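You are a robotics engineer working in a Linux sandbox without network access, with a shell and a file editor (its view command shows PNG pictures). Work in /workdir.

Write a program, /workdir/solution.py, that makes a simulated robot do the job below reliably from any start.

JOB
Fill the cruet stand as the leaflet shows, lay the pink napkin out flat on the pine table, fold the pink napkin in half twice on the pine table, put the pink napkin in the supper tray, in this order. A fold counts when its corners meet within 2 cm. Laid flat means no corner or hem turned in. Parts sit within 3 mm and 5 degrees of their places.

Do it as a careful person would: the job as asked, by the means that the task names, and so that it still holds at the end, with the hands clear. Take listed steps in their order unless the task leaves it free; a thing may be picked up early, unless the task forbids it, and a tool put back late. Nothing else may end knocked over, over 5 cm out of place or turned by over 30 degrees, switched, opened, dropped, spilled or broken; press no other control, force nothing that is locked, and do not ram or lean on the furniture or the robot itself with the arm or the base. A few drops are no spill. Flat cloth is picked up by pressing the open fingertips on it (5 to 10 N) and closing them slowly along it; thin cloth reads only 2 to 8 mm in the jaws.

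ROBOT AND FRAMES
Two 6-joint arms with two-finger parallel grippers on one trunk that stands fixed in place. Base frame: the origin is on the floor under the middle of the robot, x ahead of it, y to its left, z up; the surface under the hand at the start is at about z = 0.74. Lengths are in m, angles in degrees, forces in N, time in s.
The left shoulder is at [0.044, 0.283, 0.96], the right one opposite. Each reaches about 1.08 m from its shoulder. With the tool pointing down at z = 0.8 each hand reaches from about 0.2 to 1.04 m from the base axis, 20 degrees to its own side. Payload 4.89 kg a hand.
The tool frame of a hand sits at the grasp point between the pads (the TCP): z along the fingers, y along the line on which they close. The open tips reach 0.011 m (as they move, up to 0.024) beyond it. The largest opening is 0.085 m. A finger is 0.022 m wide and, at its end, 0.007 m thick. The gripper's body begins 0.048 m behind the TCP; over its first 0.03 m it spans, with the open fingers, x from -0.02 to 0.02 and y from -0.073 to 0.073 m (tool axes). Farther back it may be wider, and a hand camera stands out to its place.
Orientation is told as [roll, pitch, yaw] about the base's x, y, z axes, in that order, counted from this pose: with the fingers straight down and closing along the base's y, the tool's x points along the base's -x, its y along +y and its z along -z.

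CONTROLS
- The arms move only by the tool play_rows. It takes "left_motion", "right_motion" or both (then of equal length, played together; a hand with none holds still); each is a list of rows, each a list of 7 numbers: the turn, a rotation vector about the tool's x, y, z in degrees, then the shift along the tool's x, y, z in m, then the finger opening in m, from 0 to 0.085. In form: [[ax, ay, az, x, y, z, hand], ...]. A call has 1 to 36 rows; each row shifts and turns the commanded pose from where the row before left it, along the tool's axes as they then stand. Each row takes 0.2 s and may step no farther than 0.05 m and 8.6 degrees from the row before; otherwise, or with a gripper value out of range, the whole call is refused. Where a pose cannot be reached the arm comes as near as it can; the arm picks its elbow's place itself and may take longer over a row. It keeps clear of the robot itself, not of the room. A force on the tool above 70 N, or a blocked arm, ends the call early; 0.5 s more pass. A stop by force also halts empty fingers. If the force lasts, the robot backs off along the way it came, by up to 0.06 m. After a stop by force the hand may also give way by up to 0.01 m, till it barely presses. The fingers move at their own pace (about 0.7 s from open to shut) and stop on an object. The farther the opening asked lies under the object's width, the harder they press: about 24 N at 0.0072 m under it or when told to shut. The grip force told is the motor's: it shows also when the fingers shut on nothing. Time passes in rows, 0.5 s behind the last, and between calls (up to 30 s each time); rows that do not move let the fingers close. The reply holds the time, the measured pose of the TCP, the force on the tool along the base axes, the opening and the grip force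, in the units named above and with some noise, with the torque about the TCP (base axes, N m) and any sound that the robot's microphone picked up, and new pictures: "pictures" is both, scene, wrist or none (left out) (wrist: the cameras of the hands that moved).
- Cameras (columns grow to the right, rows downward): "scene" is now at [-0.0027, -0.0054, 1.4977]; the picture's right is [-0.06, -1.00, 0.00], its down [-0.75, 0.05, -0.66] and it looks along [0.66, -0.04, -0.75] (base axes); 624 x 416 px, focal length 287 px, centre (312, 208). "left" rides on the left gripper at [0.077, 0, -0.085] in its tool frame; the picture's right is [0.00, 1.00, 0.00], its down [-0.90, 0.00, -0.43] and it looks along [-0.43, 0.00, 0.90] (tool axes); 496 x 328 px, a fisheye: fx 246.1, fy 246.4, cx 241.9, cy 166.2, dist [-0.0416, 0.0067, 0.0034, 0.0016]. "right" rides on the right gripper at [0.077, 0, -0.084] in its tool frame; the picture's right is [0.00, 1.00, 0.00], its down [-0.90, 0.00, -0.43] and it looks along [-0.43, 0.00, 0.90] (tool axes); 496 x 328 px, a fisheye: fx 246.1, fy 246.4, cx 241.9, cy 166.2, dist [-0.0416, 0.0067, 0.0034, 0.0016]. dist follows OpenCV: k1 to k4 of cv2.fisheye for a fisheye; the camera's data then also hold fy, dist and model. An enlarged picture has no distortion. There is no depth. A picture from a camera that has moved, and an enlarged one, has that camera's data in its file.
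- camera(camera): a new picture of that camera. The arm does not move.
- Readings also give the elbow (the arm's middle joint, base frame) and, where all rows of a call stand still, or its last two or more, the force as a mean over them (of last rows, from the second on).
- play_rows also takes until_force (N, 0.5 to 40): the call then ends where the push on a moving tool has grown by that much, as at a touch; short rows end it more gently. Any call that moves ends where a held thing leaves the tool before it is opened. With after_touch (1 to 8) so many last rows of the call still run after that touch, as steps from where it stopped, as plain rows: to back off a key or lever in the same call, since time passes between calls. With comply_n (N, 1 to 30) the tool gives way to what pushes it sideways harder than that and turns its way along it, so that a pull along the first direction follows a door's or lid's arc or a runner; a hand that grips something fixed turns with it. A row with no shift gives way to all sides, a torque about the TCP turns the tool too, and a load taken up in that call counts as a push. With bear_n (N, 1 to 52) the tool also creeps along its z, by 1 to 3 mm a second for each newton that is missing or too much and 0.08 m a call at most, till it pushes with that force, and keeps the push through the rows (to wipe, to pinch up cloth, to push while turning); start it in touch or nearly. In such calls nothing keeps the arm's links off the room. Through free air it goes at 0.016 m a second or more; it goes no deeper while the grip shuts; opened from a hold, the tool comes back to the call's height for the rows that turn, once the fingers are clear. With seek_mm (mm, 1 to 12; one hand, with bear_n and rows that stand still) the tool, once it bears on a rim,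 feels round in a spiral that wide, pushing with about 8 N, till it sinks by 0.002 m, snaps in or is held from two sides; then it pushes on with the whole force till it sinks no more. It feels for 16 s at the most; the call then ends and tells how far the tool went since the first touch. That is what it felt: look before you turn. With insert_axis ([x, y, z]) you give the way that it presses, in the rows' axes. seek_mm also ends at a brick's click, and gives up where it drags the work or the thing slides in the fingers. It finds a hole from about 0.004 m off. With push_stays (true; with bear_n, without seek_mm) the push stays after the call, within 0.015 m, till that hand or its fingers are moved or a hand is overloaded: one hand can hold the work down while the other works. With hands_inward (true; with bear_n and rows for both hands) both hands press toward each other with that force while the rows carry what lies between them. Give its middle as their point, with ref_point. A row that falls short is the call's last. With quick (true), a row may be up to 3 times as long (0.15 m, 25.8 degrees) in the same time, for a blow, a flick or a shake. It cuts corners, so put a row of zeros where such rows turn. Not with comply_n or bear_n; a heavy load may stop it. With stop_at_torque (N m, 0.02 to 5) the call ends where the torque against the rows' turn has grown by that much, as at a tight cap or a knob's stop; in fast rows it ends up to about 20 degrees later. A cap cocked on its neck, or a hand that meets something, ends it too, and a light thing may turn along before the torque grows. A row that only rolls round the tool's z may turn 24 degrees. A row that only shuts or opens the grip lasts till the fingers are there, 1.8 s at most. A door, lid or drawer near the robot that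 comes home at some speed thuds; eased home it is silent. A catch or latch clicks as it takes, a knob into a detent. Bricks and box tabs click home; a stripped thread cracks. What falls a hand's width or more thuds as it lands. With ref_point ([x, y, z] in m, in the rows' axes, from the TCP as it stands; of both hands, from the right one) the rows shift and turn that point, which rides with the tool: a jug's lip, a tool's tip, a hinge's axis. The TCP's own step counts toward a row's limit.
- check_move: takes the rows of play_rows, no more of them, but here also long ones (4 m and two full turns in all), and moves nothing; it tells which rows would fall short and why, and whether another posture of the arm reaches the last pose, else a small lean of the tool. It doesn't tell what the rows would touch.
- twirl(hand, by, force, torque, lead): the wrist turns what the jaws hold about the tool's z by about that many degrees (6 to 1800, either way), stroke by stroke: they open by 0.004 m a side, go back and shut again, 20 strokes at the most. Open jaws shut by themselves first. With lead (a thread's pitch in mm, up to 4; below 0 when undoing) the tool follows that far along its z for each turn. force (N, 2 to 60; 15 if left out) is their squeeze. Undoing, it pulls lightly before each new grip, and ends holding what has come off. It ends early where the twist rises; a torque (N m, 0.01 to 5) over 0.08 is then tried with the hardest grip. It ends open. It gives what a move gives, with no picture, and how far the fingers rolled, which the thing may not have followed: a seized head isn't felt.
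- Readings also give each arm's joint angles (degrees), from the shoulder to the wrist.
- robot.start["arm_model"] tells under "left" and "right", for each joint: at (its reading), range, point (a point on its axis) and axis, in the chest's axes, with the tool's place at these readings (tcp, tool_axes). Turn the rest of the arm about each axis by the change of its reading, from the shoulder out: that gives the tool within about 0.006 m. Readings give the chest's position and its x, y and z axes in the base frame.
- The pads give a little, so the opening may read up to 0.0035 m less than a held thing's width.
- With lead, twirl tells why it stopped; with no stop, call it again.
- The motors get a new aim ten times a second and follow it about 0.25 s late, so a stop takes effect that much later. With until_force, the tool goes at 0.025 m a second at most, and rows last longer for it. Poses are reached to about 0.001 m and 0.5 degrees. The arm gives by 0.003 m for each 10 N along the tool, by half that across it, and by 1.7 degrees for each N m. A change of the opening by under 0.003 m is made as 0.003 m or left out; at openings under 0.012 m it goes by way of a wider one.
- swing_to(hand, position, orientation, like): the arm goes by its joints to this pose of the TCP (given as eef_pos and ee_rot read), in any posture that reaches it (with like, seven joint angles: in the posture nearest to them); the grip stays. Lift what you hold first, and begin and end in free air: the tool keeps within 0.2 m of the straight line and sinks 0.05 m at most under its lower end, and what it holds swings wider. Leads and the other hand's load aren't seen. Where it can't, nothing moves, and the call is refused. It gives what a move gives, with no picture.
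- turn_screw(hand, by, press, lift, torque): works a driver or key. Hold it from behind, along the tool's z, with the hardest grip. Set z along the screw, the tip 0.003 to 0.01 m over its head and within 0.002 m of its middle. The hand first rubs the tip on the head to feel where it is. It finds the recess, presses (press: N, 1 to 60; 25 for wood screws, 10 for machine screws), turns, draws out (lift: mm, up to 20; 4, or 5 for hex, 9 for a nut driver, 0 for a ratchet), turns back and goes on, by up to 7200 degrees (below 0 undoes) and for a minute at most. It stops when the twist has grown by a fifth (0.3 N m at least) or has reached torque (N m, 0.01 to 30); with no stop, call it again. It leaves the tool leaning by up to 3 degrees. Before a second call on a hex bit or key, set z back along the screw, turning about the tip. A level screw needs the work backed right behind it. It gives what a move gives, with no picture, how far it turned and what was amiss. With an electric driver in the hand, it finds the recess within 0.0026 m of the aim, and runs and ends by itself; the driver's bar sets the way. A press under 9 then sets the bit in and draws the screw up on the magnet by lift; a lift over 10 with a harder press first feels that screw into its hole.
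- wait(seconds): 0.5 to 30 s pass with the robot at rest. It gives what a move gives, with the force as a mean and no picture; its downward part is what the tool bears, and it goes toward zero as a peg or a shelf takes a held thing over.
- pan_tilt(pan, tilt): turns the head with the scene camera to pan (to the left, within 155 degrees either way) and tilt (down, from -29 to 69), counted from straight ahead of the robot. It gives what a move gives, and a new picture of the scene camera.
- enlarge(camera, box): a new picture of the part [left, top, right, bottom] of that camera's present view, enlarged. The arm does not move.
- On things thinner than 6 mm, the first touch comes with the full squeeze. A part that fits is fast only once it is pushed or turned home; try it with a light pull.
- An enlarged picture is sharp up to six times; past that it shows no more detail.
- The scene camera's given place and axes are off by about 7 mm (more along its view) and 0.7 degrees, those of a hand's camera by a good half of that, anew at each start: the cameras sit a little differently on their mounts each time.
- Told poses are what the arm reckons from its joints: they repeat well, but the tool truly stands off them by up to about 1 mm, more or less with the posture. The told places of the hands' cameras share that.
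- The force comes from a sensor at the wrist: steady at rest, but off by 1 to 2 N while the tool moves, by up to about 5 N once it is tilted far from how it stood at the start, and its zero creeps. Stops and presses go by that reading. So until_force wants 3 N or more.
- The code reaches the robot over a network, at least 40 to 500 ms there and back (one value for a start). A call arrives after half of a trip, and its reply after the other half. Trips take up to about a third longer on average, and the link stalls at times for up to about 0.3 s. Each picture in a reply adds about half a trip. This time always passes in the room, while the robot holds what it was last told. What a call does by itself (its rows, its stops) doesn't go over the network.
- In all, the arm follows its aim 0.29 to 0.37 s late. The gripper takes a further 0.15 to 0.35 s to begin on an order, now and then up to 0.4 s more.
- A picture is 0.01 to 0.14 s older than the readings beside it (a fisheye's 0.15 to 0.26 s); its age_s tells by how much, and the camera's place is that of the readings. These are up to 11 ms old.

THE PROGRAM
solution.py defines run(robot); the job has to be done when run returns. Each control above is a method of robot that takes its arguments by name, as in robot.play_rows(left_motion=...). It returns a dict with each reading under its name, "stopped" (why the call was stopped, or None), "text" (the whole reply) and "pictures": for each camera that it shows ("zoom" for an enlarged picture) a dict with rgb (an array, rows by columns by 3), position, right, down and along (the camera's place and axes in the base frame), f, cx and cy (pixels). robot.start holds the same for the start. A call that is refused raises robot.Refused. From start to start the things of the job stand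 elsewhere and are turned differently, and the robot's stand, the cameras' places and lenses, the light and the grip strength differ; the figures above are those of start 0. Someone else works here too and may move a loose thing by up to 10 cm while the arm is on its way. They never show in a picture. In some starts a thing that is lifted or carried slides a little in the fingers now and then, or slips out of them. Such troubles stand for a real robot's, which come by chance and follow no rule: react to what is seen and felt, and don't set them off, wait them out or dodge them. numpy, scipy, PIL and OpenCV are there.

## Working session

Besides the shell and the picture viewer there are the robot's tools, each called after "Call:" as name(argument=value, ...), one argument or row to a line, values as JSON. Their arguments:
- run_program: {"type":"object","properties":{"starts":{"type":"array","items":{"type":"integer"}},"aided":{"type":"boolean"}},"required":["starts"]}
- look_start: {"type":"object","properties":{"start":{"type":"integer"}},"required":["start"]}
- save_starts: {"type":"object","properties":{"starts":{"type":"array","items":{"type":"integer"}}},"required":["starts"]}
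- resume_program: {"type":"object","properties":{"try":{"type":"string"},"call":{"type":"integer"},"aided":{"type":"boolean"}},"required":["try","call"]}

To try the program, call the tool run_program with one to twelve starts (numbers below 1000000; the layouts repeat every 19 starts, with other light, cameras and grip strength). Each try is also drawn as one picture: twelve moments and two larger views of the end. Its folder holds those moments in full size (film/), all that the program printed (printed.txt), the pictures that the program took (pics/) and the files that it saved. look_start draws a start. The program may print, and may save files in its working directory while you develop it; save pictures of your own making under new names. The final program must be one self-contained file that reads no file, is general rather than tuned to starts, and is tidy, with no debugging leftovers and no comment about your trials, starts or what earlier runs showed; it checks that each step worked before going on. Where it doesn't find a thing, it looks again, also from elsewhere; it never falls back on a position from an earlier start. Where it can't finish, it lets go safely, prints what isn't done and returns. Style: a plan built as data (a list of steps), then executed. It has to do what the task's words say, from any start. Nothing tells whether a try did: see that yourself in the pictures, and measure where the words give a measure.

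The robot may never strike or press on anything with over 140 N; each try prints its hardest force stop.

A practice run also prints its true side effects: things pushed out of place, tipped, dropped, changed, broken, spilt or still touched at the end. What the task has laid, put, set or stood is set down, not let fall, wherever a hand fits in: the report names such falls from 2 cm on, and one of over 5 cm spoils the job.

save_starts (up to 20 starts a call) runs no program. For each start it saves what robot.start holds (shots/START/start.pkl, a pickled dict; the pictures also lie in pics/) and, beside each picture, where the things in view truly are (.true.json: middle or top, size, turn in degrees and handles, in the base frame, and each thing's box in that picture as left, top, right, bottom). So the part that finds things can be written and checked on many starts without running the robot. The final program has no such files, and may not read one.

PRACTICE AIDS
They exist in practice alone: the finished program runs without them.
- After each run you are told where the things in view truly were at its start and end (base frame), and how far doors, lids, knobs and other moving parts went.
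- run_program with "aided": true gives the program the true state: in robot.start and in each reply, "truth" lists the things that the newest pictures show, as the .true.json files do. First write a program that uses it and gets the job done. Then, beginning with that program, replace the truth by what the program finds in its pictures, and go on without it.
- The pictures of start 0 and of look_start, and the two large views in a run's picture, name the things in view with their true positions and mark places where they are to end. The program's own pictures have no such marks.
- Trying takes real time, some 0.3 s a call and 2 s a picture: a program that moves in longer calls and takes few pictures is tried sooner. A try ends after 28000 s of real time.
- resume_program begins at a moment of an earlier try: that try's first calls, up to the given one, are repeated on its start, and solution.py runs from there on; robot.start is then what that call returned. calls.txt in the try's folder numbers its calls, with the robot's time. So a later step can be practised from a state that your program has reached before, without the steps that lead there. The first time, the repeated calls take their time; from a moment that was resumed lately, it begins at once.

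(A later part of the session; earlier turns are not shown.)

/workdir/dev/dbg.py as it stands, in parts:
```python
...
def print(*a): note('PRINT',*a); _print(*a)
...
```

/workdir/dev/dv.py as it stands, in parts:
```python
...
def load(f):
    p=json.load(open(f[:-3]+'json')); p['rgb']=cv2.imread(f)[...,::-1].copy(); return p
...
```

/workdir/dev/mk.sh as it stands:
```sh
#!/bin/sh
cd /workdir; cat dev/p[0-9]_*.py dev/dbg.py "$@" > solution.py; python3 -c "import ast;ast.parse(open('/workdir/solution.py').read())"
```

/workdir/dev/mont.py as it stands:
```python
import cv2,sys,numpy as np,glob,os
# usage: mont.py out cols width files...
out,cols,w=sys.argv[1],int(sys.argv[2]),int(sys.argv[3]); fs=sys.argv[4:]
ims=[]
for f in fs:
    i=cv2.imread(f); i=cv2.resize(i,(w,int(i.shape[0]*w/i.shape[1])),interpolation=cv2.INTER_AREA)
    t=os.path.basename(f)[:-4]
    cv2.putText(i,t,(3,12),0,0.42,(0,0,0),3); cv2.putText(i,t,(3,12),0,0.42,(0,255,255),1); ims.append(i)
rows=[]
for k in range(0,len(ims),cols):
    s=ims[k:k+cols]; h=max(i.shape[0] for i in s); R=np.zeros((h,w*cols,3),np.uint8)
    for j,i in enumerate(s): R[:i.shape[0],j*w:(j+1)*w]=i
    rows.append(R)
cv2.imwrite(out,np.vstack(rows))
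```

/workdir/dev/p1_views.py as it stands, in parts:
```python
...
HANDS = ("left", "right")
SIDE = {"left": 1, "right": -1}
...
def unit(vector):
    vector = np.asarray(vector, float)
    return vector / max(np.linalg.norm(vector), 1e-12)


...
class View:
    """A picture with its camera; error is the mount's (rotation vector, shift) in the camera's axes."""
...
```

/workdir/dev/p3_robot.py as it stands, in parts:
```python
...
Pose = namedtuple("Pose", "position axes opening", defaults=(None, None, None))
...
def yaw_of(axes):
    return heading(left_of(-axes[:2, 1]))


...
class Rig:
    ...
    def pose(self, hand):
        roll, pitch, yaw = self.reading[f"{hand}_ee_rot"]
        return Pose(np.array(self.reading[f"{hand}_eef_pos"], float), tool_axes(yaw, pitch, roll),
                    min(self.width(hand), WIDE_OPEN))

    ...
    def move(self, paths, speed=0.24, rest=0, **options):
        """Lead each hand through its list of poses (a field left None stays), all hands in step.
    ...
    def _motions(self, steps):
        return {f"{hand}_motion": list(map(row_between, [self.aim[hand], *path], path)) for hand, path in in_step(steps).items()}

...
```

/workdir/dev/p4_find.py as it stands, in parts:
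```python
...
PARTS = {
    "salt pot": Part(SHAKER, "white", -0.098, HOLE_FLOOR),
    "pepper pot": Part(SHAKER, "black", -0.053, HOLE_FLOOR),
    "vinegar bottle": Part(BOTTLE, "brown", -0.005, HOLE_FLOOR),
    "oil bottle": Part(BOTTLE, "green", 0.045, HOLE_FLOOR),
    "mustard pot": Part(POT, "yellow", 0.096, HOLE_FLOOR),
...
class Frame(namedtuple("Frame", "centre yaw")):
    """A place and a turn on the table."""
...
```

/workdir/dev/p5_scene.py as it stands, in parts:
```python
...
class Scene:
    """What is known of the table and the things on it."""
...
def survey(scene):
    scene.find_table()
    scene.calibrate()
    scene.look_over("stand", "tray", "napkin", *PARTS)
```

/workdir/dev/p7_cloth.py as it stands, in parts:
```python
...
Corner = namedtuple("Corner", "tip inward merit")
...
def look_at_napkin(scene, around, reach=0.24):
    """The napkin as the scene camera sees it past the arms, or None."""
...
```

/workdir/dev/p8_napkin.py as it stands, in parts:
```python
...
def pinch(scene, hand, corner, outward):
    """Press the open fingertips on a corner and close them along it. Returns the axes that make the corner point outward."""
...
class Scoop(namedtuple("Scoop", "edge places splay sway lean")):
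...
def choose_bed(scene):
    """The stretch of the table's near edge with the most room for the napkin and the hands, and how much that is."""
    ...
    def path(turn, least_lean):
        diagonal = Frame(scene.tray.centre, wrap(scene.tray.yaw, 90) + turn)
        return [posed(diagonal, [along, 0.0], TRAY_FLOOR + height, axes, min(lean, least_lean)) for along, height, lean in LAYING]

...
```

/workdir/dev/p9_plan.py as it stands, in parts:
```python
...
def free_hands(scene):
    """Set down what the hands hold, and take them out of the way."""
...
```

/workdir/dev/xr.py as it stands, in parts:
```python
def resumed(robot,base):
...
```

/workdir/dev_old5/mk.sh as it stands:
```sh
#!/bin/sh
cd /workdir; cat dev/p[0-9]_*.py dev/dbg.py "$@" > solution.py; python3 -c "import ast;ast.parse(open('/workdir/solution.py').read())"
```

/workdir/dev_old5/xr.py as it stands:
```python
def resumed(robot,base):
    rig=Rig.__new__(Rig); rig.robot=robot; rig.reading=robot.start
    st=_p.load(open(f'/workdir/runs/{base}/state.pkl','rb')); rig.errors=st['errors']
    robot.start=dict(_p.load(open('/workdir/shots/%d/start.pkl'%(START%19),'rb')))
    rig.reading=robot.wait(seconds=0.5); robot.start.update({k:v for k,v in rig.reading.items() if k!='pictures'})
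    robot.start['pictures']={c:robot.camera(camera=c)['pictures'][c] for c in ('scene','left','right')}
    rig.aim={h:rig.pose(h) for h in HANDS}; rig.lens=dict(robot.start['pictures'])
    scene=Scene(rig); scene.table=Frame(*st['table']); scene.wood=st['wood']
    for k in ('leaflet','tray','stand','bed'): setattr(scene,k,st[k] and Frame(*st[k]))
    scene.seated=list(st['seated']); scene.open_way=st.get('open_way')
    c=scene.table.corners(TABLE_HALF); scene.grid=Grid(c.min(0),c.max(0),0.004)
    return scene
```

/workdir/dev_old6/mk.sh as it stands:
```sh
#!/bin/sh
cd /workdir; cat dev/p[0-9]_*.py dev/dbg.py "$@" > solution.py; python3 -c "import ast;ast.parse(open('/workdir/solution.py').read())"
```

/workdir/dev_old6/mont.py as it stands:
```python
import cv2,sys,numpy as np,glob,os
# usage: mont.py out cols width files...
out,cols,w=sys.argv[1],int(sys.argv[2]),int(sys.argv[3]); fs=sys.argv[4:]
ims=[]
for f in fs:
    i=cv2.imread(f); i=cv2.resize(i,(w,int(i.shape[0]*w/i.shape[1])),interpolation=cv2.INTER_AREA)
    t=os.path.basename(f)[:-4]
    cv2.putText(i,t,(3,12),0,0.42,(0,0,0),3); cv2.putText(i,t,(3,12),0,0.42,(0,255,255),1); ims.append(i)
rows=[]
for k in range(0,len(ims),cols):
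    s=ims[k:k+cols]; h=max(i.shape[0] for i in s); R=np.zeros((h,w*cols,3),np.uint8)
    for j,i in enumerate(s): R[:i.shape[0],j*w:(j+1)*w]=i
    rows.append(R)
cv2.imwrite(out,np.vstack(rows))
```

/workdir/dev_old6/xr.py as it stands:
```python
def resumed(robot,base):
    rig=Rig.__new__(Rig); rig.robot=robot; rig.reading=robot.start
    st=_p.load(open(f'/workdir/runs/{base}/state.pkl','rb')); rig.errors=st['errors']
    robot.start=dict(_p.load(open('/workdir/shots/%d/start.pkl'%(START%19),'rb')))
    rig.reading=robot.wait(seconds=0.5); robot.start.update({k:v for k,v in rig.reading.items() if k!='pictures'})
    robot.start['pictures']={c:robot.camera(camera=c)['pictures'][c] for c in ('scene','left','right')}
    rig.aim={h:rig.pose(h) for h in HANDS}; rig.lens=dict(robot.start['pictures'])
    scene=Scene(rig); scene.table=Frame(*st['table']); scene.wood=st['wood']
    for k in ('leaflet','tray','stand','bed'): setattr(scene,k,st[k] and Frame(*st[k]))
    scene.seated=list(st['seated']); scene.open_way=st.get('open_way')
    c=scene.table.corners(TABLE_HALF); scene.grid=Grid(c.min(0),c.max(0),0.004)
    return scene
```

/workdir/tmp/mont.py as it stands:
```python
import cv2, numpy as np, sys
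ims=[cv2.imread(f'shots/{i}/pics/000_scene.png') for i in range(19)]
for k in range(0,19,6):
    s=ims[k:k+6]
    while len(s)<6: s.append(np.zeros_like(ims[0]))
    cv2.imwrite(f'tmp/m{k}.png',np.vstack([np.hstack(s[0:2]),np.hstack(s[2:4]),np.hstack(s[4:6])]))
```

Call:
run_program(
  starts=[190,191,192,193,194,195,196,197,198,199,200,201],
  aided=false,
)

```text
start 190: the program ran to its end; ended at 734 s after 386 calls; force stops 0; side effects: none; picture: runs/062_start190/film.png
truly, at the start (base frame, m): cruet stand middle [0.801, 0.15, 0.779], turned 98.0 degrees; salt pot middle [0.518, 0.144, 0.773], turned 45.0 degrees; pepper pot middle [0.678, 0.044, 0.773], turned 111.0 degrees; vinegar bottle middle [0.547, 0.269, 0.789], turned -36.0 degrees; oil bottle middle [0.704, 0.301, 0.789], turned 66.0 degrees; mustard pot middle [0.623, 0.156, 0.761], turned -88.0 degrees; mustard lid middle [0.73, 0.394, 0.753], turned -131.0 degrees; pink napkin middle [0.659, -0.098, 0.757], its own corners [[0.669, 0.0, 0.741], [0.736, -0.1, 0.741], [0.604, -0.222, 0.741], [0.529, -0.084, 0.741]], 27% lying open; pine table top [0.8, -0.07, 0.74], turned -90.0 degrees; supper tray top [0.721, -0.388, 0.744], turned -105.0 degrees; supper tray middle [0.721, -0.388, 0.749], turned -105.0 degrees
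truly, at the end (base frame, m): cruet stand middle [0.801, 0.15, 0.779], turned 98.0 degrees; salt pot middle [0.818, 0.053, 0.781], turned -44.0 degrees; pepper pot middle [0.811, 0.098, 0.781], turned -19.0 degrees; vinegar bottle middle [0.805, 0.145, 0.797], turned -36.0 degrees; oil bottle middle [0.797, 0.196, 0.797], turned 126.0 degrees; mustard pot middle [0.79, 0.245, 0.769], turned -137.0 degrees; mustard lid middle [0.79, 0.244, 0.796], turned 149.0 degrees; pink napkin middle [0.73, -0.385, 0.747], its own corners [[0.673, -0.295, 0.745], [0.678, -0.296, 0.749], [0.677, -0.297, 0.746], [0.674, -0.304, 0.746]], 26% lying open; pine table top [0.8, -0.07, 0.74], turned -90.0 degrees; supper tray top [0.719, -0.389, 0.744], turned -105.0 degrees
Could not set the salt pot in its place in the cruet stand: stopped in row 5 (left hand): the held thing left the tool; the commanded pose is now the measured one.
The job is done.

start 191: the program ran to its end; ended at 655 s after 325 calls; force stops 0; side effects: none; picture: runs/062_start191/film.png
truly, at the start (base frame, m): cruet stand middle [0.809, 0.396, 0.779], turned -73.0 degrees; salt pot middle [0.82, 0.2, 0.773], turned -47.0 degrees; pepper pot middle [0.661, 0.102, 0.773], turned 53.0 degrees; vinegar bottle middle [0.523, 0.191, 0.789], turned -33.0 degrees; oil bottle middle [0.55, 0.1, 0.789], turned 84.0 degrees; mustard pot middle [0.515, 0.275, 0.761], turned -31.0 degrees; mustard lid middle [0.729, 0.181, 0.753], turned -131.0 degrees; pink napkin middle [0.683, -0.03, 0.759], its own corners [[0.666, 0.043, 0.741], [0.752, -0.042, 0.741], [0.634, -0.139, 0.741], [0.548, -0.072, 0.741]], 26% lying open; pine table top [0.8, -0.02, 0.74], turned -90.0 degrees; supper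 tray top [0.634, -0.378, 0.744], turned -89.0 degrees; supper tray middle [0.634, -0.378, 0.749], turned -89.0 degrees
truly, at the end (base frame, m): cruet stand middle [0.809, 0.398, 0.779], turned -73.0 degrees; salt pot middle [0.777, 0.49, 0.781], turned -47.0 degrees; pepper pot middle [0.792, 0.448, 0.781], turned 69.0 degrees; vinegar bottle middle [0.806, 0.401, 0.797], turned -23.0 degrees; oil bottle middle [0.819, 0.353, 0.797], turned 155.0 degrees; mustard pot middle [0.834, 0.305, 0.769], turned -75.0 degrees; mustard lid middle [0.834, 0.305, 0.796], turned 159.0 degrees; pink napkin middle [0.634, -0.375, 0.747], its own corners [[0.558, -0.307, 0.748], [0.557, -0.304, 0.745], [0.558, -0.305, 0.751], [0.559, -0.31, 0.749]], 26% lying open; pine table top [0.8, -0.02, 0.74], turned -90.0 degrees; supper tray top [0.634, -0.378, 0.744], turned -89.0 degrees
The job is done.

start 192: the program ran to its end; ended at 680 s after 352 calls; force stops 0; side effects: none; picture: runs/062_start192/film.png
truly, at the start (base frame, m): cruet stand middle [0.713, 0.416, 0.779], turned 89.0 degrees; salt pot middle [0.601, 0.253, 0.773], turned -48.0 degrees; pepper pot middle [0.54, 0.557, 0.773], turned -32.0 degrees; vinegar bottle middle [0.464, 0.532, 0.789], turned -45.0 degrees; oil bottle middle [0.41, 0.429, 0.789], turned -55.0 degrees; mustard pot middle [0.421, 0.288, 0.761], turned 2.0 degrees; mustard lid middle [0.604, 0.429, 0.753], turned -136.0 degrees; pink napkin middle [0.521, 0.106, 0.76], its own corners [[0.56, 0.167, 0.741], [0.575, 0.041, 0.743], [0.431, 0.024, 0.741], [0.403, 0.149, 0.741]], 25% lying open; pine table top [0.7, 0.08, 0.74], turned -90.0 degrees; supper tray top [0.682, -0.296, 0.744], turned -73.0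 degrees
truly, at the end (base frame, m): cruet stand middle [0.713, 0.416, 0.779], turned 89.0 degrees; salt pot middle [0.713, 0.318, 0.781], turned -48.0 degrees; pepper pot middle [0.714, 0.363, 0.781], turned -102.0 degrees; vinegar bottle middle [0.715, 0.41, 0.797], turned -45.0 degrees; oil bottle middle [0.716, 0.461, 0.797], turned -5.0 degrees; mustard pot middle [0.716, 0.513, 0.769], turned 102.0 degrees; mustard lid middle [0.716, 0.514, 0.796], turned -56.0 degrees; pink napkin middle [0.681, -0.3, 0.747], its own corners [[0.594, -0.246, 0.749], [0.594, -0.243, 0.745], [0.595, -0.24, 0.745], [0.6, -0.241, 0.748]], 27% lying open; pine table top [0.7, 0.08, 0.74], turned -90.0 degrees; supper tray top [0.682, -0.296, 0.744], turned -73.0 degrees
Could not set the mustard pot in its place in the cruet stand: the fingers did not close on the mustard pot.
The job is done.

start 193: the program ran to its end; ended at 936 s after 527 calls; force stops 0; side effects: none; picture: runs/062_start193/film.png
truly, at the start (base frame, m): cruet stand middle [0.678, 0.243, 0.779], turned -39.0 degrees; salt pot middle [0.854, 0.368, 0.773], turned -83.0 degrees; pepper pot middle [0.689, 0.415, 0.773], turned 114.0 degrees; vinegar bottle middle [0.779, 0.458, 0.789], turned 138.0 degrees; oil bottle middle [0.543, 0.388, 0.789], turned -88.0 degrees; mustard pot middle [0.509, 0.248, 0.761], turned -17.0 degrees; mustard lid middle [0.605, 0.483, 0.753], turned 15.0 degrees; pink napkin middle [0.675, -0.011, 0.758], its own corners [[0.689, 0.09, 0.741], [0.753, -0.003, 0.741], [0.625, -0.128, 0.741], [0.542, -0.003, 0.741]], 27% lying open; pine table top [0.8, 0.03, 0.74], turned -90.0 degrees; supper tray top [0.765, -0.349, 0.744], turned -72.0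 degrees; supper tray middle [0.765, -0.349, 0.749], turned -72.0 degrees
truly, at the end (base frame, m): cruet stand middle [0.678, 0.243, 0.779], turned -39.0 degrees; salt pot middle [0.599, 0.304, 0.781], turned -83.0 degrees; pepper pot middle [0.635, 0.274, 0.781], turned 95.0 degrees; vinegar bottle middle [0.674, 0.244, 0.797], turned -171.0 degrees; oil bottle middle [0.71, 0.212, 0.797], turned -94.0 degrees; mustard pot middle [0.75, 0.18, 0.769], turned -17.0 degrees; mustard lid middle [0.751, 0.18, 0.796], turned -25.0 degrees; pink napkin middle [0.764, -0.347, 0.747], its own corners [[0.675, -0.302, 0.757], [0.675, -0.306, 0.755], [0.668, -0.304, 0.75], [0.668, -0.303, 0.749]], 27% lying open; pine table top [0.8, 0.03, 0.74], turned -90.0 degrees; supper tray top [0.765, -0.349, 0.744], turned -72.0 degrees
Could not lay the napkin out flat: stopped in row 10 (right hand): the held thing left the tool; the commanded pose is now the measured one.
Could not lay the napkin out flat: the left hand does not hold the napkin.
The job is done.

start 194: the program ran to its end; ended at 541 s after 334 calls; force stops 0; side effects: none; picture: runs/062_start194/film.png
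truly, at the start (base frame, m): cruet stand middle [0.784, 0.389, 0.779], turned -109.0 degrees; salt pot middle [0.591, 0.169, 0.773], turned -102.0 degrees; pepper pot middle [0.583, 0.302, 0.773], turned 34.0 degrees; vinegar bottle middle [0.543, 0.388, 0.789], turned -69.0 degrees; oil bottle middle [0.605, 0.377, 0.789], turned 178.0 degrees; mustard pot middle [0.623, 0.569, 0.761], turned 112.0 degrees; mustard lid middle [0.455, 0.445, 0.753], turned -162.0 degrees; pink napkin middle [0.556, 0.035, 0.76], its own corners [[0.59, 0.12, 0.741], [0.626, 0.009, 0.741], [0.524, -0.072, 0.741], [0.423, 0.09, 0.741]], 30% lying open; pine table top [0.75, 0.03, 0.74], turned -90.0 degrees; supper tray top [0.707, -0.247, 0.744], turned -99.0 degrees; supper tray middle [0.707, -0.247, 0.749], turned -99.0 degrees
truly, at the end (base frame, m): cruet stand middle [0.784, 0.39, 0.779], turned -109.0 degrees; salt pot middle [0.813, 0.484, 0.781], turned -31.0 degrees; pepper pot middle [0.798, 0.443, 0.781], turned -116.0 degrees; vinegar bottle middle [0.782, 0.395, 0.797], turned -80.0 degrees; oil bottle middle [0.767, 0.348, 0.797], turned -152.0 degrees; mustard pot middle [0.751, 0.3, 0.769], turned 152.0 degrees; mustard lid middle [0.751, 0.3, 0.796], turned -92.0 degrees; pink napkin middle [0.704, -0.246, 0.747], its own corners [[0.644, -0.166, 0.753], [0.643, -0.159, 0.747], [0.643, -0.16, 0.748], [0.652, -0.163, 0.752]], 26% lying open; pine table top [0.75, 0.03, 0.74], turned -90.0 degrees; supper tray top [0.707, -0.247, 0.744], turned -99.0 degrees
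The job is done.

start 195: the program ran to its end; ended at 626 s after 344 calls; force stops 0; side effects: none; picture: runs/062_start195/film.png
truly, at the start (base frame, m): cruet stand middle [0.718, 0.204, 0.779], turned -103.0 degrees; salt pot middle [0.527, 0.038, 0.773], turned -116.0 degrees; pepper pot middle [0.402, 0.215, 0.773], turned -14.0 degrees; vinegar bottle middle [0.544, 0.417, 0.789], turned 176.0 degrees; oil bottle middle [0.737, 0.413, 0.789], turned -83.0 degrees; mustard pot middle [0.599, 0.203, 0.761], turned -162.0 degrees; mustard lid middle [0.48, 0.256, 0.753], turned 9.0 degrees; pink napkin middle [0.533, -0.117, 0.757], its own corners [[0.555, -0.04, 0.741], [0.612, -0.12, 0.741], [0.481, -0.241, 0.741], [0.393, -0.103, 0.741]], 28% lying open; pine table top [0.7, -0.07, 0.74], turned -90.0 degrees; supper tray top [0.573, -0.448, 0.744], turned -95.0 degrees; supper tray middle [0.573, -0.448, 0.749], turned -95.0 degrees
truly, at the end (base frame, m): cruet stand middle [0.718, 0.204, 0.779], turned -103.0 degrees; salt pot middle [0.737, 0.3, 0.781], turned -116.0 degrees; pepper pot middle [0.726, 0.258, 0.781], turned -92.0 degrees; vinegar bottle middle [0.715, 0.209, 0.797], turned 160.0 degrees; oil bottle middle [0.705, 0.16, 0.797], turned -44.0 degrees; mustard pot middle [0.694, 0.11, 0.769], turned -121.0 degrees; mustard lid middle [0.694, 0.11, 0.796], turned 79.0 degrees; pink napkin middle [0.582, -0.445, 0.747], its own corners [[0.511, -0.366, 0.745], [0.517, -0.367, 0.748], [0.516, -0.368, 0.747], [0.515, -0.371, 0.746]], 26% lying open; pine table top [0.7, -0.07, 0.74], turned -90.0 degrees; supper tray top [0.573, -0.448, 0.744], turned -95.0 degrees; supper tray middle [0.573, -0.448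, 0.749], turned -95.0 degrees
Could not set the vinegar bottle in its place in the cruet stand: stopped in row 4 (left hand): the held thing left the tool; the commanded pose is now the measured one.
The job is done.

start 196: the program ran to its end; ended at 645 s after 366 calls; force stops 0; side effects: none; picture: runs/062_start196/film.png
truly, at the start (base frame, m): cruet stand middle [0.635, 0.605, 0.779], turned -177.0 degrees; salt pot middle [0.622, 0.341, 0.773], turned 23.0 degrees; pepper pot middle [0.533, 0.337, 0.773], turned -124.0 degrees; vinegar bottle middle [0.748, 0.352, 0.789], turned -137.0 degrees; oil bottle middle [0.49, 0.405, 0.789], turned -150.0 degrees; mustard pot middle [0.595, 0.198, 0.761], turned -23.0 degrees; mustard lid middle [0.804, 0.514, 0.753], turned 21.0 degrees; pink napkin middle [0.563, 0.046, 0.757], its own corners [[0.566, 0.133, 0.741], [0.643, 0.051, 0.741], [0.529, -0.07, 0.741], [0.421, 0.07, 0.741]], 31% lying open; pine table top [0.75, 0.08, 0.74], turned -90.0 degrees; supper tray top [0.627, -0.288, 0.744], turned -67.0 degrees; supper tray middle [0.627, -0.288, 0.749], turned -67.0 degrees
truly, at the end (base frame, m): cruet stand middle [0.635, 0.605, 0.779], turned -177.0 degrees; salt pot middle [0.732, 0.613, 0.781], turned 23.0 degrees; pepper pot middle [0.687, 0.61, 0.781], turned -93.0 degrees; vinegar bottle middle [0.64, 0.609, 0.797], turned 143.0 degrees; oil bottle middle [0.589, 0.606, 0.797], turned -180.0 degrees; mustard pot middle [0.538, 0.603, 0.769], turned -83.0 degrees; mustard lid middle [0.539, 0.603, 0.796], turned 21.0 degrees; pink napkin middle [0.622, -0.291, 0.747], its own corners [[0.53, -0.256, 0.749], [0.523, -0.25, 0.745], [0.522, -0.248, 0.746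], [0.532, -0.25, 0.749]], 27% lying open; pine table top [0.75, 0.08, 0.74], turned -90.0 degrees; supper tray top [0.627, -0.288, 0.744], turned -67.0 degrees
Could not fold the napkin in half again: stopped in row 15 (left hand): the held thing left the tool; the commanded pose is now the measured one.
The job is done.

start 197: the program ran to its end; ended at 520 s after 324 calls; force stops 0; side effects: none; picture: runs/062_start197/film.png
truly, at the start (base frame, m): cruet stand middle [0.867, 0.292, 0.779], turned -78.0 degrees; salt pot middle [0.699, 0.424, 0.773], turned 141.0 degrees; pepper pot middle [0.724, 0.284, 0.773], turned 6.0 degrees; vinegar bottle middle [0.842, 0.018, 0.789], turned -110.0 degrees; oil bottle middle [0.575, 0.426, 0.789], turned 169.0 degrees; mustard pot middle [0.753, 0.109, 0.761], turned 17.0 degrees; mustard lid middle [0.591, 0.304, 0.753], turned 75.0 degrees; pink napkin middle [0.721, -0.087, 0.758], its own corners [[0.741, 0.001, 0.741], [0.802, -0.091, 0.741], [0.671, -0.199, 0.741], [0.583, -0.063, 0.741]], 28% lying open; pine table top [0.85, -0.07, 0.74], turned -90.0 degrees; supper tray top [0.787, -0.4, 0.744], turned -89.0 degrees; supper tray middle [0.787, -0.4, 0.749], turned -89.0 degrees
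truly, at the end (base frame, m): cruet stand middle [0.868, 0.292, 0.779], turned -78.0 degrees; salt pot middle [0.844, 0.387, 0.781], turned 171.0 degrees; pepper pot middle [0.852, 0.344, 0.781], turned -43.0 degrees; vinegar bottle middle [0.864, 0.297, 0.797], turned -100.0 degrees; oil bottle middle [0.873, 0.246, 0.797], turned -131.0 degrees; mustard pot middle [0.885, 0.198, 0.769], turned -23.0 degrees; mustard lid middle [0.885, 0.198, 0.796], turned 6.0 degrees; pink napkin middle [0.794, -0.39, 0.746], its own corners [[0.712, -0.326, 0.745], [0.714, -0.326, 0.747], [0.708, -0.328, 0.747], [0.717, -0.33, 0.746]], 27% lying open; pine table top [0.85, -0.07, 0.74], turned -90.0 degrees; supper tray top [0.787, -0.4, 0.744], turned -89.0 degrees
The job is done.

start 198: the program ran to its end; ended at 650 s after 373 calls; force stops 0; side effects: none; picture: runs/062_start198/film.png
truly, at the start (base frame, m): cruet stand middle [0.857, 0.245, 0.779], turned 88.0 degrees; salt pot middle [0.755, 0.302, 0.773], turned -58.0 degrees; pepper pot middle [0.673, 0.174, 0.773], turned 31.0 degrees; vinegar bottle middle [0.612, 0.318, 0.789], turned -97.0 degrees; oil bottle middle [0.652, 0.051, 0.789], turned 93.0 degrees; mustard pot middle [0.534, 0.359, 0.761], turned 156.0 degrees; mustard lid middle [0.884, 0.067, 0.753], turned 44.0 degrees; pink napkin middle [0.667, -0.105, 0.76], its own corners [[0.669, -0.017, 0.741], [0.739, -0.109, 0.741], [0.617, -0.197, 0.741], [0.544, -0.1, 0.741]], 24% lying open; pine table top [0.8, -0.07, 0.74], turned -90.0 degrees; supper tray top [0.732, -0.38, 0.744], turned -107.0 degrees; supper tray middle [0.732, -0.38, 0.749], turned -107.0 degrees
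truly, at the end (base frame, m): cruet stand middle [0.857, 0.245, 0.779], turned 88.0 degrees; salt pot middle [0.856, 0.146, 0.781], turned -58.0 degrees; pepper pot middle [0.858, 0.191, 0.781], turned -39.0 degrees; vinegar bottle middle [0.859, 0.239, 0.797], turned -98.0 degrees; oil bottle middle [0.861, 0.289, 0.797], turned 143.0 degrees; mustard pot middle [0.863, 0.34, 0.769], turned -155.0 degrees; mustard lid middle [0.863, 0.339, 0.796], turned 144.0 degrees; pink napkin middle [0.739, -0.377, 0.747], its own corners [[0.687, -0.288, 0.745], [0.69, -0.288, 0.746], [0.692, -0.285, 0.747], [0.689, -0.285, 0.745]], 26% lying open; pine table top [0.8, -0.07, 0.74], turned -90.0 degrees; supper tray top [0.734, -0.382, 0.744], turned -107.0 degrees
The job is done.

start 199: the program ran to its end; ended at 855 s after 493 calls; force stops 0; side effects: none; picture: runs/062_start199/film.png
truly, at the start (base frame, m): cruet stand middle [0.822, 0.24, 0.779], turned 71.0 degrees; salt pot middle [0.599, 0.257, 0.773], turned -67.0 degrees; pepper pot middle [0.619, 0.36, 0.773], turned 115.0 degrees; vinegar bottle middle [0.683, 0.481, 0.789], turned -63.0 degrees; oil bottle middle [0.626, 0.076, 0.789], turned 74.0 degrees; mustard pot middle [0.614, 0.437, 0.761], turned -121.0 degrees; mustard lid middle [0.504, 0.373, 0.753], turned -22.0 degrees; pink napkin middle [0.692, -0.046, 0.758], its own corners [[0.682, 0.04, 0.741], [0.766, -0.027, 0.741], [0.656, -0.159, 0.741], [0.554, -0.06, 0.741]], 27% lying open; pine table top [0.8, -0.02, 0.74], turned -90.0 degrees; supper tray top [0.772, -0.305, 0.744], turned -81.0 degrees; supper tray middle [0.772, -0.305, 0.749], turned -81.0 degrees
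truly, at the end (base frame, m): cruet stand middle [0.822, 0.24, 0.779], turned 71.0 degrees; salt pot middle [0.792, 0.145, 0.781], turned -66.0 degrees; pepper pot middle [0.807, 0.189, 0.781], turned 25.0 degrees; vinegar bottle middle [0.822, 0.233, 0.797], turned -73.0 degrees; oil bottle middle [0.838, 0.28, 0.797], turned 104.0 degrees; mustard pot middle [0.855, 0.33, 0.769], turned -81.0 degrees; mustard lid middle [0.855, 0.329, 0.796], turned 43.0 degrees; pink napkin middle [0.771, -0.327, 0.747], its own corners [[0.687, -0.262, 0.746], [0.689, -0.268, 0.747], [0.686, -0.272, 0.75], [0.693, -0.265, 0.755]], 26% lying open; pine table top [0.8, -0.02, 0.74], turned -90.0 degrees; supper tray top [0.773, -0.327, 0.744], turned -81.0 degrees
Could not fold the napkin in half: the hem droops too much for a finger to lift it.
The job is done.

start 200: the program ran to its end; ended at 481 s after 239 calls; force stops 0; side effects: none; picture: runs/062_start200/film.png
truly, at the start (base frame, m): cruet stand middle [0.786, 0.172, 0.779], turned -93.0 degrees; salt pot middle [0.529, 0.266, 0.773], turned 67.0 degrees; pepper pot middle [0.682, 0.272, 0.773], turned 39.0 degrees; vinegar bottle middle [0.487, 0.14, 0.789], turned -157.0 degrees; oil bottle middle [0.584, 0.035, 0.789], turned 106.0 degrees; mustard pot middle [0.519, 0.354, 0.761], turned -43.0 degrees; mustard lid middle [0.499, 0.064, 0.753], turned -114.0 degrees; pink napkin middle [0.618, -0.11, 0.759], its own corners [[0.664, -0.044, 0.741], [0.677, -0.149, 0.741], [0.505, -0.168, 0.741], [0.518, -0.013, 0.741]], 29% lying open; pine table top [0.75, -0.07, 0.74], turned -90.0 degrees; supper tray top [0.736, -0.369, 0.744], turned -69.0 degrees; supper tray middle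 [0.736, -0.369, 0.749], turned -69.0 degrees
truly, at the end (base frame, m): cruet stand middle [0.786, 0.172, 0.779], turned -93.0 degrees; salt pot middle [0.788, 0.27, 0.781], turned 67.0 degrees; pepper pot middle [0.786, 0.225, 0.781], turned -27.0 degrees; vinegar bottle middle [0.783, 0.176, 0.797], turned -157.0 degrees; oil bottle middle [0.78, 0.127, 0.797], turned 151.0 degrees; mustard pot middle [0.778, 0.074, 0.769], turned 7.0 degrees; mustard lid middle [0.778, 0.074, 0.796], turned -34.0 degrees; pink napkin middle [0.576, -0.168, 0.749], its own corners [[0.544, -0.049, 0.741], [0.449, -0.197, 0.741], [0.634, -0.269, 0.742], [0.642, -0.066, 0.759]], 48% lying open; pine table top [0.75, -0.07, 0.74], turned -90.0 degrees; supper tray top [0.735, -0.452, 0.744], turned -70.0 degrees; supper tray middle [0.735, -0.452, 0.749], turned -70.0 degrees
Could not lay the napkin out flat: the right hand fell short.
Could not lay the napkin out flat: the left hand fell short.
Could not lay the napkin out flat: the left hand fell short.
Could not lay the napkin out flat: the left hand fell short.
Could not lay the napkin out flat: the left hand fell short.
Could not lay the napkin out flat: the left hand fell short.
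Could not lay the napkin out flat: the left hand fell short.
Could not lay the napkin out flat: the left hand fell short.
Could not tidy up: the left hand fell short.
Could not tidy up: the left hand fell short.
Not done: lay the napkin out flat; fold the napkin in half; fold the napkin in half again; turn the napkin's open corner to the table's edge; put the tray back, if it was moved aside; put the napkin in the tray.

start 201: the program ran to its end; ended at 591 s after 340 calls; force stops 0; side effects: none; picture: runs/062_start201/film.png
truly, at the start (base frame, m): cruet stand middle [0.73, 0.506, 0.779], turned 11.0 degrees; salt pot middle [0.561, 0.293, 0.773], turned 1.0 degrees; pepper pot middle [0.511, 0.41, 0.773], turned -54.0 degrees; vinegar bottle middle [0.501, 0.172, 0.789], turned 53.0 degrees; oil bottle middle [0.502, 0.473, 0.789], turned -106.0 degrees; mustard pot middle [0.772, 0.365, 0.761], turned 79.0 degrees; mustard lid middle [0.595, 0.13, 0.753], turned 17.0 degrees; pink napkin middle [0.678, 0.022, 0.758], its own corners [[0.676, 0.105, 0.741], [0.752, 0.014, 0.741], [0.7, -0.103, 0.741], [0.538, 0.028, 0.741]], 29% lying open; pine table top [0.8, 0.03, 0.74], turned -90.0 degrees; supper tray top [0.69, -0.359, 0.744], turned -109.0 degrees; supper tray middle [0.69, -0.359, 0.749], turned -109.0 degrees
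truly, at the end (base frame, m): cruet stand middle [0.73, 0.506, 0.779], turned 11.0 degrees; salt pot middle [0.634, 0.485, 0.781], turned 5.0 degrees; pepper pot middle [0.678, 0.492, 0.781], turned -94.0 degrees; vinegar bottle middle [0.725, 0.502, 0.797], turned -17.0 degrees; oil bottle middle [0.775, 0.512, 0.797], turned -136.0 degrees; mustard pot middle [0.824, 0.52, 0.769], turned 78.0 degrees; mustard lid middle [0.825, 0.519, 0.796], turned 27.0 degrees; pink napkin middle [0.686, -0.355, 0.747], its own corners [[0.643, -0.261, 0.748], [0.644, -0.258, 0.745], [0.645, -0.259, 0.747], [0.647, -0.262, 0.748]], 26% lying open; pine table top [0.8, 0.03, 0.74], turned -90.0 degrees; supper tray top [0.69, -0.359, 0.744], turned -109.0 degrees
The job is done.
```

```bash
cd /workdir; cmp solution.py final_v1.py && echo same; ls runs | tail -13; ls runs/062_start200 runs/062_start200/film; tail -75 runs/062_start200/calls.txt | cut -c1-150 | column -c 200; cat runs/062_start200/printed.txt | head -5
```

```text
same
061_start13
062_start190
062_start191
062_start192
062_start193
062_start194
062_start195
062_start196
062_start197
062_start198
062_start199
062_start200
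062_start201
runs/062_start200:
calls.txt
film
film.png
pics
printed.txt
solution.py

runs/062_start200/film:
00_0s.png
01_20s.png
02_64s.png
03_94s.png
04_118s.png
05_141s.png
06_177s.png
07_212s.png
08_264s.png
09_331s.png
10_391s.png
11_481s.png
Could not lay the napkin out flat: the right hand fell short.
Could not lay the napkin out flat: the left hand fell short.
Could not lay the napkin out flat: the left hand fell short.
Could not lay the napkin out flat: the left hand fell short.
Could not lay the napkin out flat: the left hand fell short.bash: column: command not found
```

View /workdir/runs/062_start200/film.png

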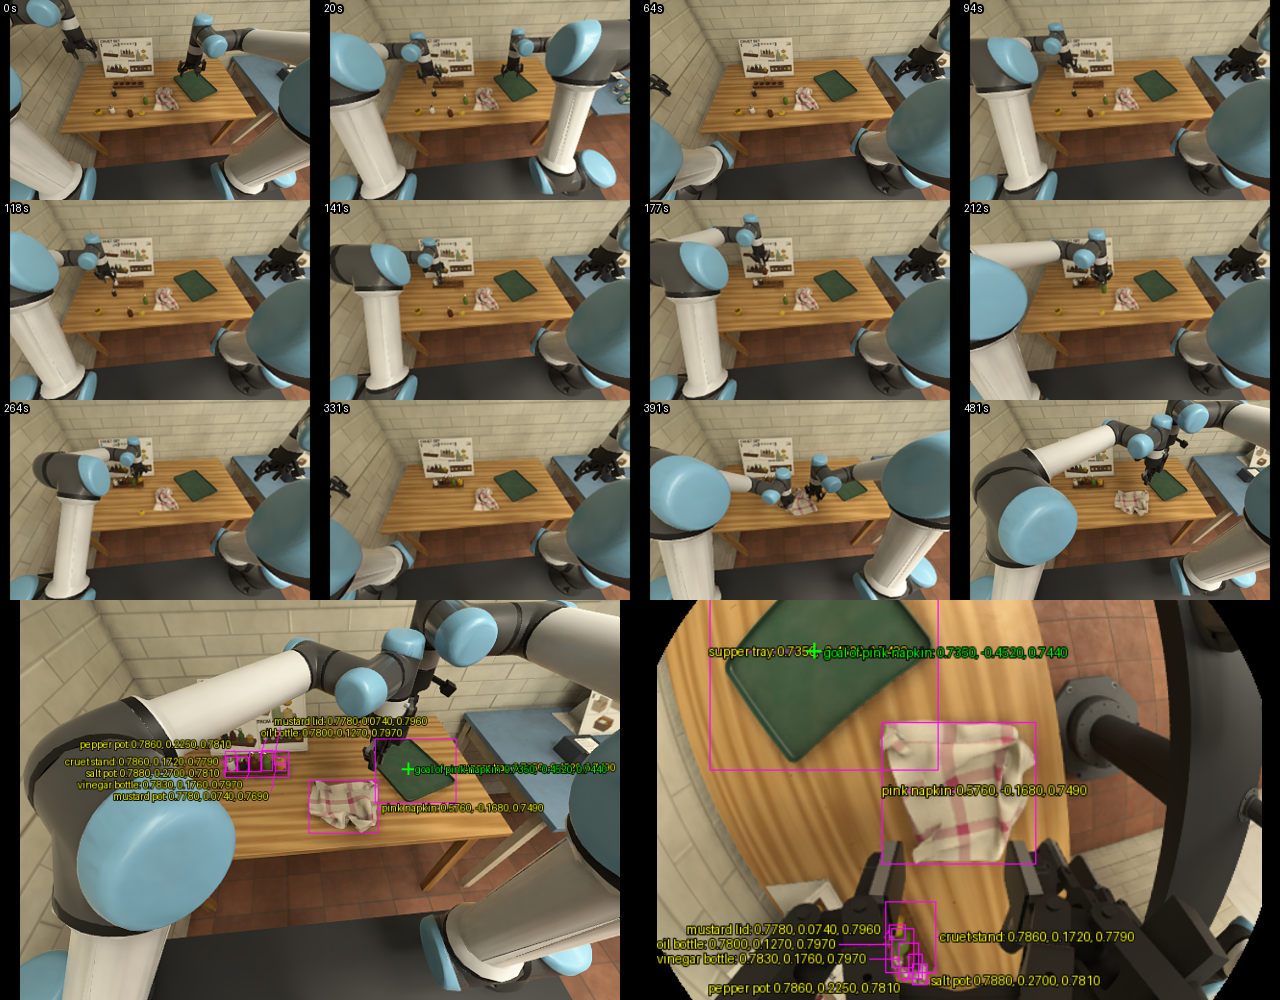

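```bash
cd /workdir; tail -72 runs/062_start200/calls.txt | cut -c1-150 | paste - - - ; ls runs/062_start200/pics/*.png | xargs -n1 basename | tr '\n' ' '; cat runs/062_start200/pics/$(ls runs/062_start200/pics | grep json | tail -1)
```

```text
168 332.6 s enlarge	169 339.7 s play_rows	170 340.1 s enlarge
171 342.3 s play_rows	172 344.0 s play_rows	173 346.3 s play_rows
174 349.7 s play_rows	175 351.1 s play_rows	176 352.6 s play_rows
177 356.9 s play_rows	178 357.3 s enlarge	179 357.9 s enlarge
180 358.5 s enlarge	181 361.6 s play_rows	182 365.4 s play_rows
183 365.8 s enlarge	184 371.5 s play_rows	185 371.9 s camera
186 374.2 s play_rows	187 377.2 s play_rows	188 379.6 s play_rows
189 381.3 s play_rows	190 383.0 s play_rows	191 385.1 s play_rows
192 385.5 s enlarge	193 391.1 s play_rows	194 391.5 s camera
195 393.8 s play_rows	196 396.1 s play_rows	197 398.6 s play_rows
198 404.6 s play_rows	199 406.4 s play_rows	200 409.5 s play_rows
201 411.6 s play_rows	202 412.0 s check_move	203 415.3 s play_rows
204 419.8 s play_rows	205 422.1 s play_rows	206 423.8 s play_rows
207 425.4 s play_rows	208 430.0 s play_rows	209 430.4 s enlarge
210 435.2 s play_rows	211 435.6 s camera	212 437.9 s play_rows
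213 440.1 s play_rows	214 443.3 s play_rows	215 445.2 s play_rows
216 446.7 s play_rows	217 449.9 s play_rows	218 450.4 s enlarge
219 453.4 s play_rows	220 455.1 s play_rows	221 456.7 s play_rows
222 458.2 s play_rows	223 459.5 s play_rows	224 460.8 s play_rows
225 462.1 s play_rows	226 463.4 s play_rows	227 464.8 s play_rows
228 466.1 s play_rows	229 467.4 s play_rows	230 468.7 s play_rows
231 470.0 s play_rows	232 471.3 s play_rows	233 472.6 s play_rows
234 473.9 s play_rows	235 475.2 s play_rows	236 476.4 s play_rows
237 477.8 s play_rows	238 479.0 s play_rows	239 480.4 s play_rows
000_left.png 000_right.png 000_scene.png 004_scene.png 006_left.png 007_right.png 010_left.png 011_right.png 014_left.png 015_right.png 018_left.png 019_right.png 023_zoom.png 024_zoom.png 025_zoom.png 026_scene.png 027_zoom.png 028_zoom.png 029_zoom.png 032_zoom.png 039_zoom.png 043_zoom.png 048_zoom.png 059_zoom.png 061_zoom.png 069_zoom.png 073_zoom.png 077_zoom.png 087_zoom.png 090_zoom.png 097_zoom.png 100_zoom.png 105_zoom.png 114_zoom.png 117_zoom.png 123_zoom.png 127_zoom.png 131_zoom.png 142_zoom.png 144_zoom.png 151_zoom.png 154_zoom.png 159_zoom.png 168_zoom.png 170_zoom.png 177_zoom.png 180_zoom.png 184_zoom.png 193_zoom.png 197_zoom.png 198_zoom.png 199_zoom.png 201_zoom.png 210_zoom.png 211_zoom.png 212_zoom.png 215_zoom.png 218_left.png 225_zoom.png 228_right.png 244_zoom.png 247_left.png 254_zoom.png {"position": [-0.005, -0.0082, 1.4946], "right": [-0.1007, -0.9949, 0.0], "down": [-0.7718, 0.0781, -0.6311], "along": [0.6279, -0.0635, -0.7757], "f": 1019.8, "cx": 224.2, "cy": 190.8, "age_s": 0.033}
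```

```bash
cd /workdir; cat > dev/mkstate.py <<'E'
exec(open('/workdir/dev/ds.py').read())
def note(*a): pass
run=sys.argv[1]; d=f'/workdir/runs/{run}/pics'
q={c:[f for f in sorted(glob.glob(f'{d}/*_{c}.png')) if not os.path.basename(f).startswith('000')] for c in ('scene','left','right','zoom')}
class R:
    errors={c:np.zeros(6) for c in HANDS+('scene',)}
    def picture(s,c): s.last=load(q[c].pop(0)); s.scene=s.last if c=='scene' else s.scene; return View(s.last,s.errors[c])
    def close_up(s,c,p): return View(load(q['zoom'].pop(0)),s.errors[c])
    def camera_now(s,c): return View(s.scene,s.errors[c])
    def turn_head(s,*a): q['scene'].pop(0)
Scene.travel=Scene.park=lambda *a,**k:None
s=Scene(R()); survey(s); s.seated=list(PARTS)[:int(sys.argv[2]) if len(sys.argv)>2 else 6]; s.loose={k:v for k,v in s.loose.items() if k not in s.seated}
pickle.dump(dict(errors=s.rig.errors,table=tuple(s.table),wood=s.wood,**{k:getattr(s,k) and tuple(getattr(s,k)) for k in ('leaflet','tray','stand','bed','tray_home')},seated=s.seated,open_way=None,loose={}),open(f'/workdir/runs/{run}/state.pkl','wb'))
print(s.table,s.stand,s.tray,s.leaflet)
E
python3 dev/mkstate.py 062_start200; cd runs/062_start200/pics; python3 /workdir/dev/mont.py /workdir/tmp/m.png 4 480 215_zoom.png 218_left.png 225_zoom.png 228_right.png 244_zoom.png 247_left.png 254_zoom.png ../film/11_481s.png; cat 247_left.json
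```

```text
Frame(centre=array([ 0.7506, -0.0718]), yaw=np.float64(-0.06228039135601482)) Frame(centre=array([0.7863, 0.1721]), yaw=266.8944504509289) Frame(centre=array([ 0.7399, -0.3701]), yaw=21.0) Frame(centre=array([0.8919, 0.1699]), yaw=-92.0)
{"position": [0.4455, -0.1194, 0.9434], "right": [0.7935, 0.6087, -0.0016], "down": [0.5497, -0.7156, 0.4308], "along": [0.2611, -0.3427, -0.9024], "f": 246.1, "cx": 241.9, "cy": 166.2, "fy": 246.4, "dist": [-0.0416, 0.0067, 0.0034, 0.0016], "model": "fisheye", "age_s": 0.169}
```

View /workdir/tmp/m.png

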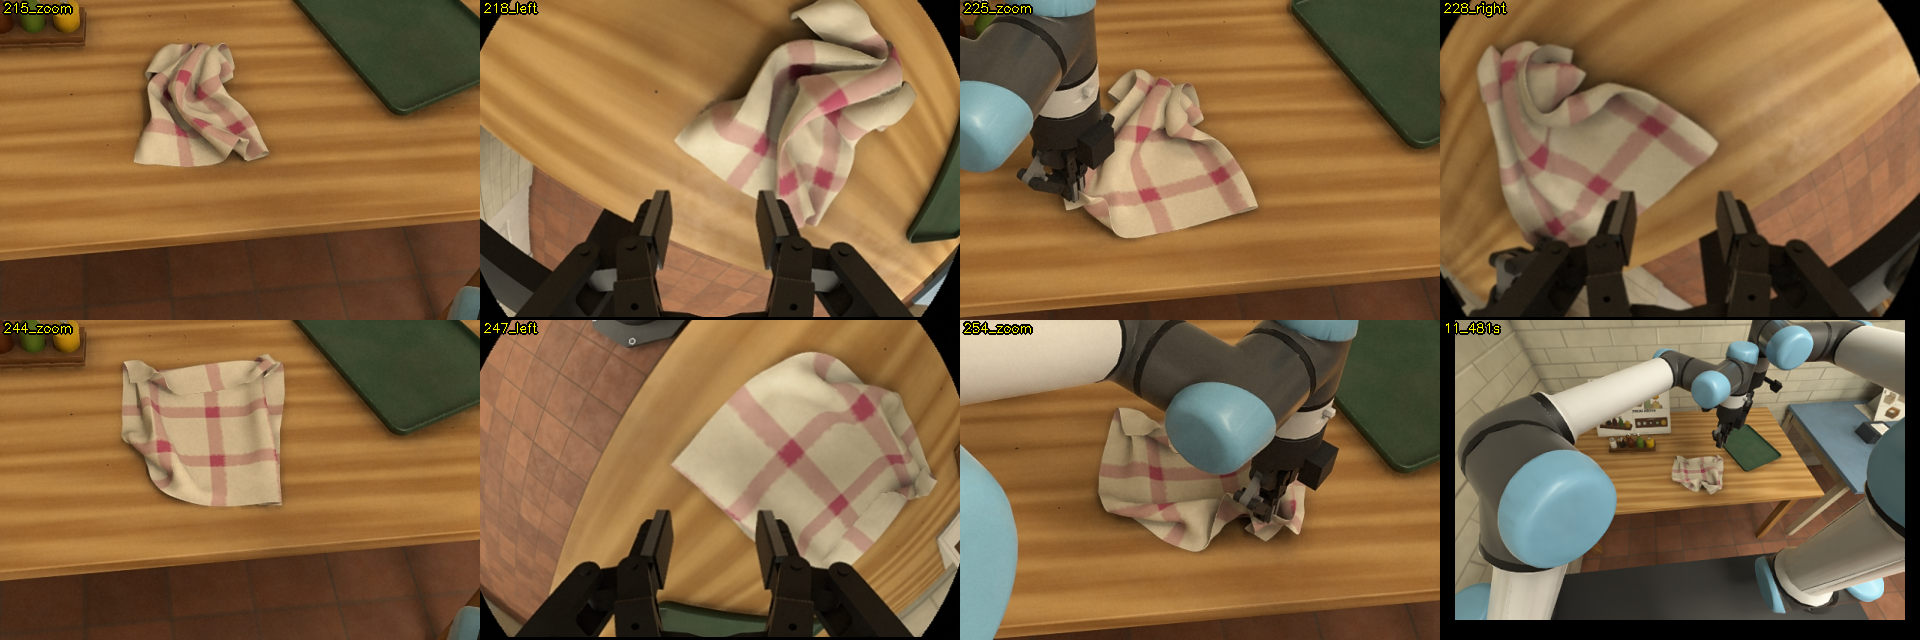

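```bash
cd /workdir; cat > dev/x16.py <<'E'
def _run(robot):
    scene=resumed(robot,'062_start200'); rig=scene.rig
    scene.tray_home=scene.tray; scene.tray=Frame(np.array([0.735,-0.452]),20.0); scene.bed=choose_bed(scene)[0]; note('bed',scene.bed)
    rig.aim['left']=rig.aim['left']._replace(opening=0.0)
    _play=rig._play
    def play(steps,options):
        before={h:rig.aim[h] for h in steps[0]}
        chk=rig.robot.check_move(**rig._motions(steps))['text']
        r=_play(steps,options)
        if r: note('GOAL',{h:(p.position,yaw_of(p.axes)) for h,p in steps[-1].items()},'\nCHECK',chk,'\nTEXT',rig.reading['text'])
        return r
    rig._play=play
    note(rig.reading['text'])
    cloth=look_at_napkin(scene,np.array([0.56,-0.17]),0.22)
    corner=Corner(np.array([0.634,-0.269]),unit([-1,0.8]),0.3)
    try: pinch(scene,'right',corner,unit([1,-1]))
    except Trouble as t: note('trouble',t)
    for k in range(2):
        try: free_hands(scene); break
        except Trouble as t: note('trouble',t)
    for h in HANDS:
        p=rig.pose(h); note(h,rig.move({h:[Pose(p.position+[0,0.1*SIDE[h],0])]}))
E
sh dev/mk.sh dev/xr.py dev/x16.py
```

```text
(no output)
```

Call:
resume_program(
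  try="062_start200",
  call=218,
  aided=true,
)

```text
start 200: the program ran to its end; ended at 473 s after 19 calls; force stops 0; side effects: none; picture: runs/063_start200/film.png
truly, at the start (base frame, m): cruet stand middle [0.786, 0.172, 0.779], turned -93.0 degrees; salt pot middle [0.529, 0.266, 0.773], turned 67.0 degrees; pepper pot middle [0.682, 0.272, 0.773], turned 39.0 degrees; vinegar bottle middle [0.487, 0.14, 0.789], turned -157.0 degrees; oil bottle middle [0.584, 0.035, 0.789], turned 106.0 degrees; mustard pot middle [0.519, 0.354, 0.761], turned -43.0 degrees; mustard lid middle [0.499, 0.064, 0.753], turned -114.0 degrees; pink napkin middle [0.618, -0.11, 0.759], its own corners [[0.664, -0.044, 0.741], [0.677, -0.149, 0.741], [0.505, -0.168, 0.741], [0.518, -0.013, 0.741]], 29% lying open; pine table top [0.75, -0.07, 0.74], turned -90.0 degrees; supper tray top [0.736, -0.369, 0.744], turned -69.0 degrees; supper tray middle [0.736, -0.369, 0.749], turned -69.0 degrees
truly, at the end (base frame, m): cruet stand middle [0.786, 0.172, 0.779], turned -93.0 degrees; pink napkin middle [0.576, -0.168, 0.749], its own corners [[0.544, -0.049, 0.741], [0.448, -0.197, 0.741], [0.634, -0.269, 0.742], [0.642, -0.065, 0.759]], 49% lying open; supper tray top [0.735, -0.452, 0.744], turned -70.0 degrees; supper tray middle [0.735, -0.452, 0.749], turned -70.0 degrees
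```

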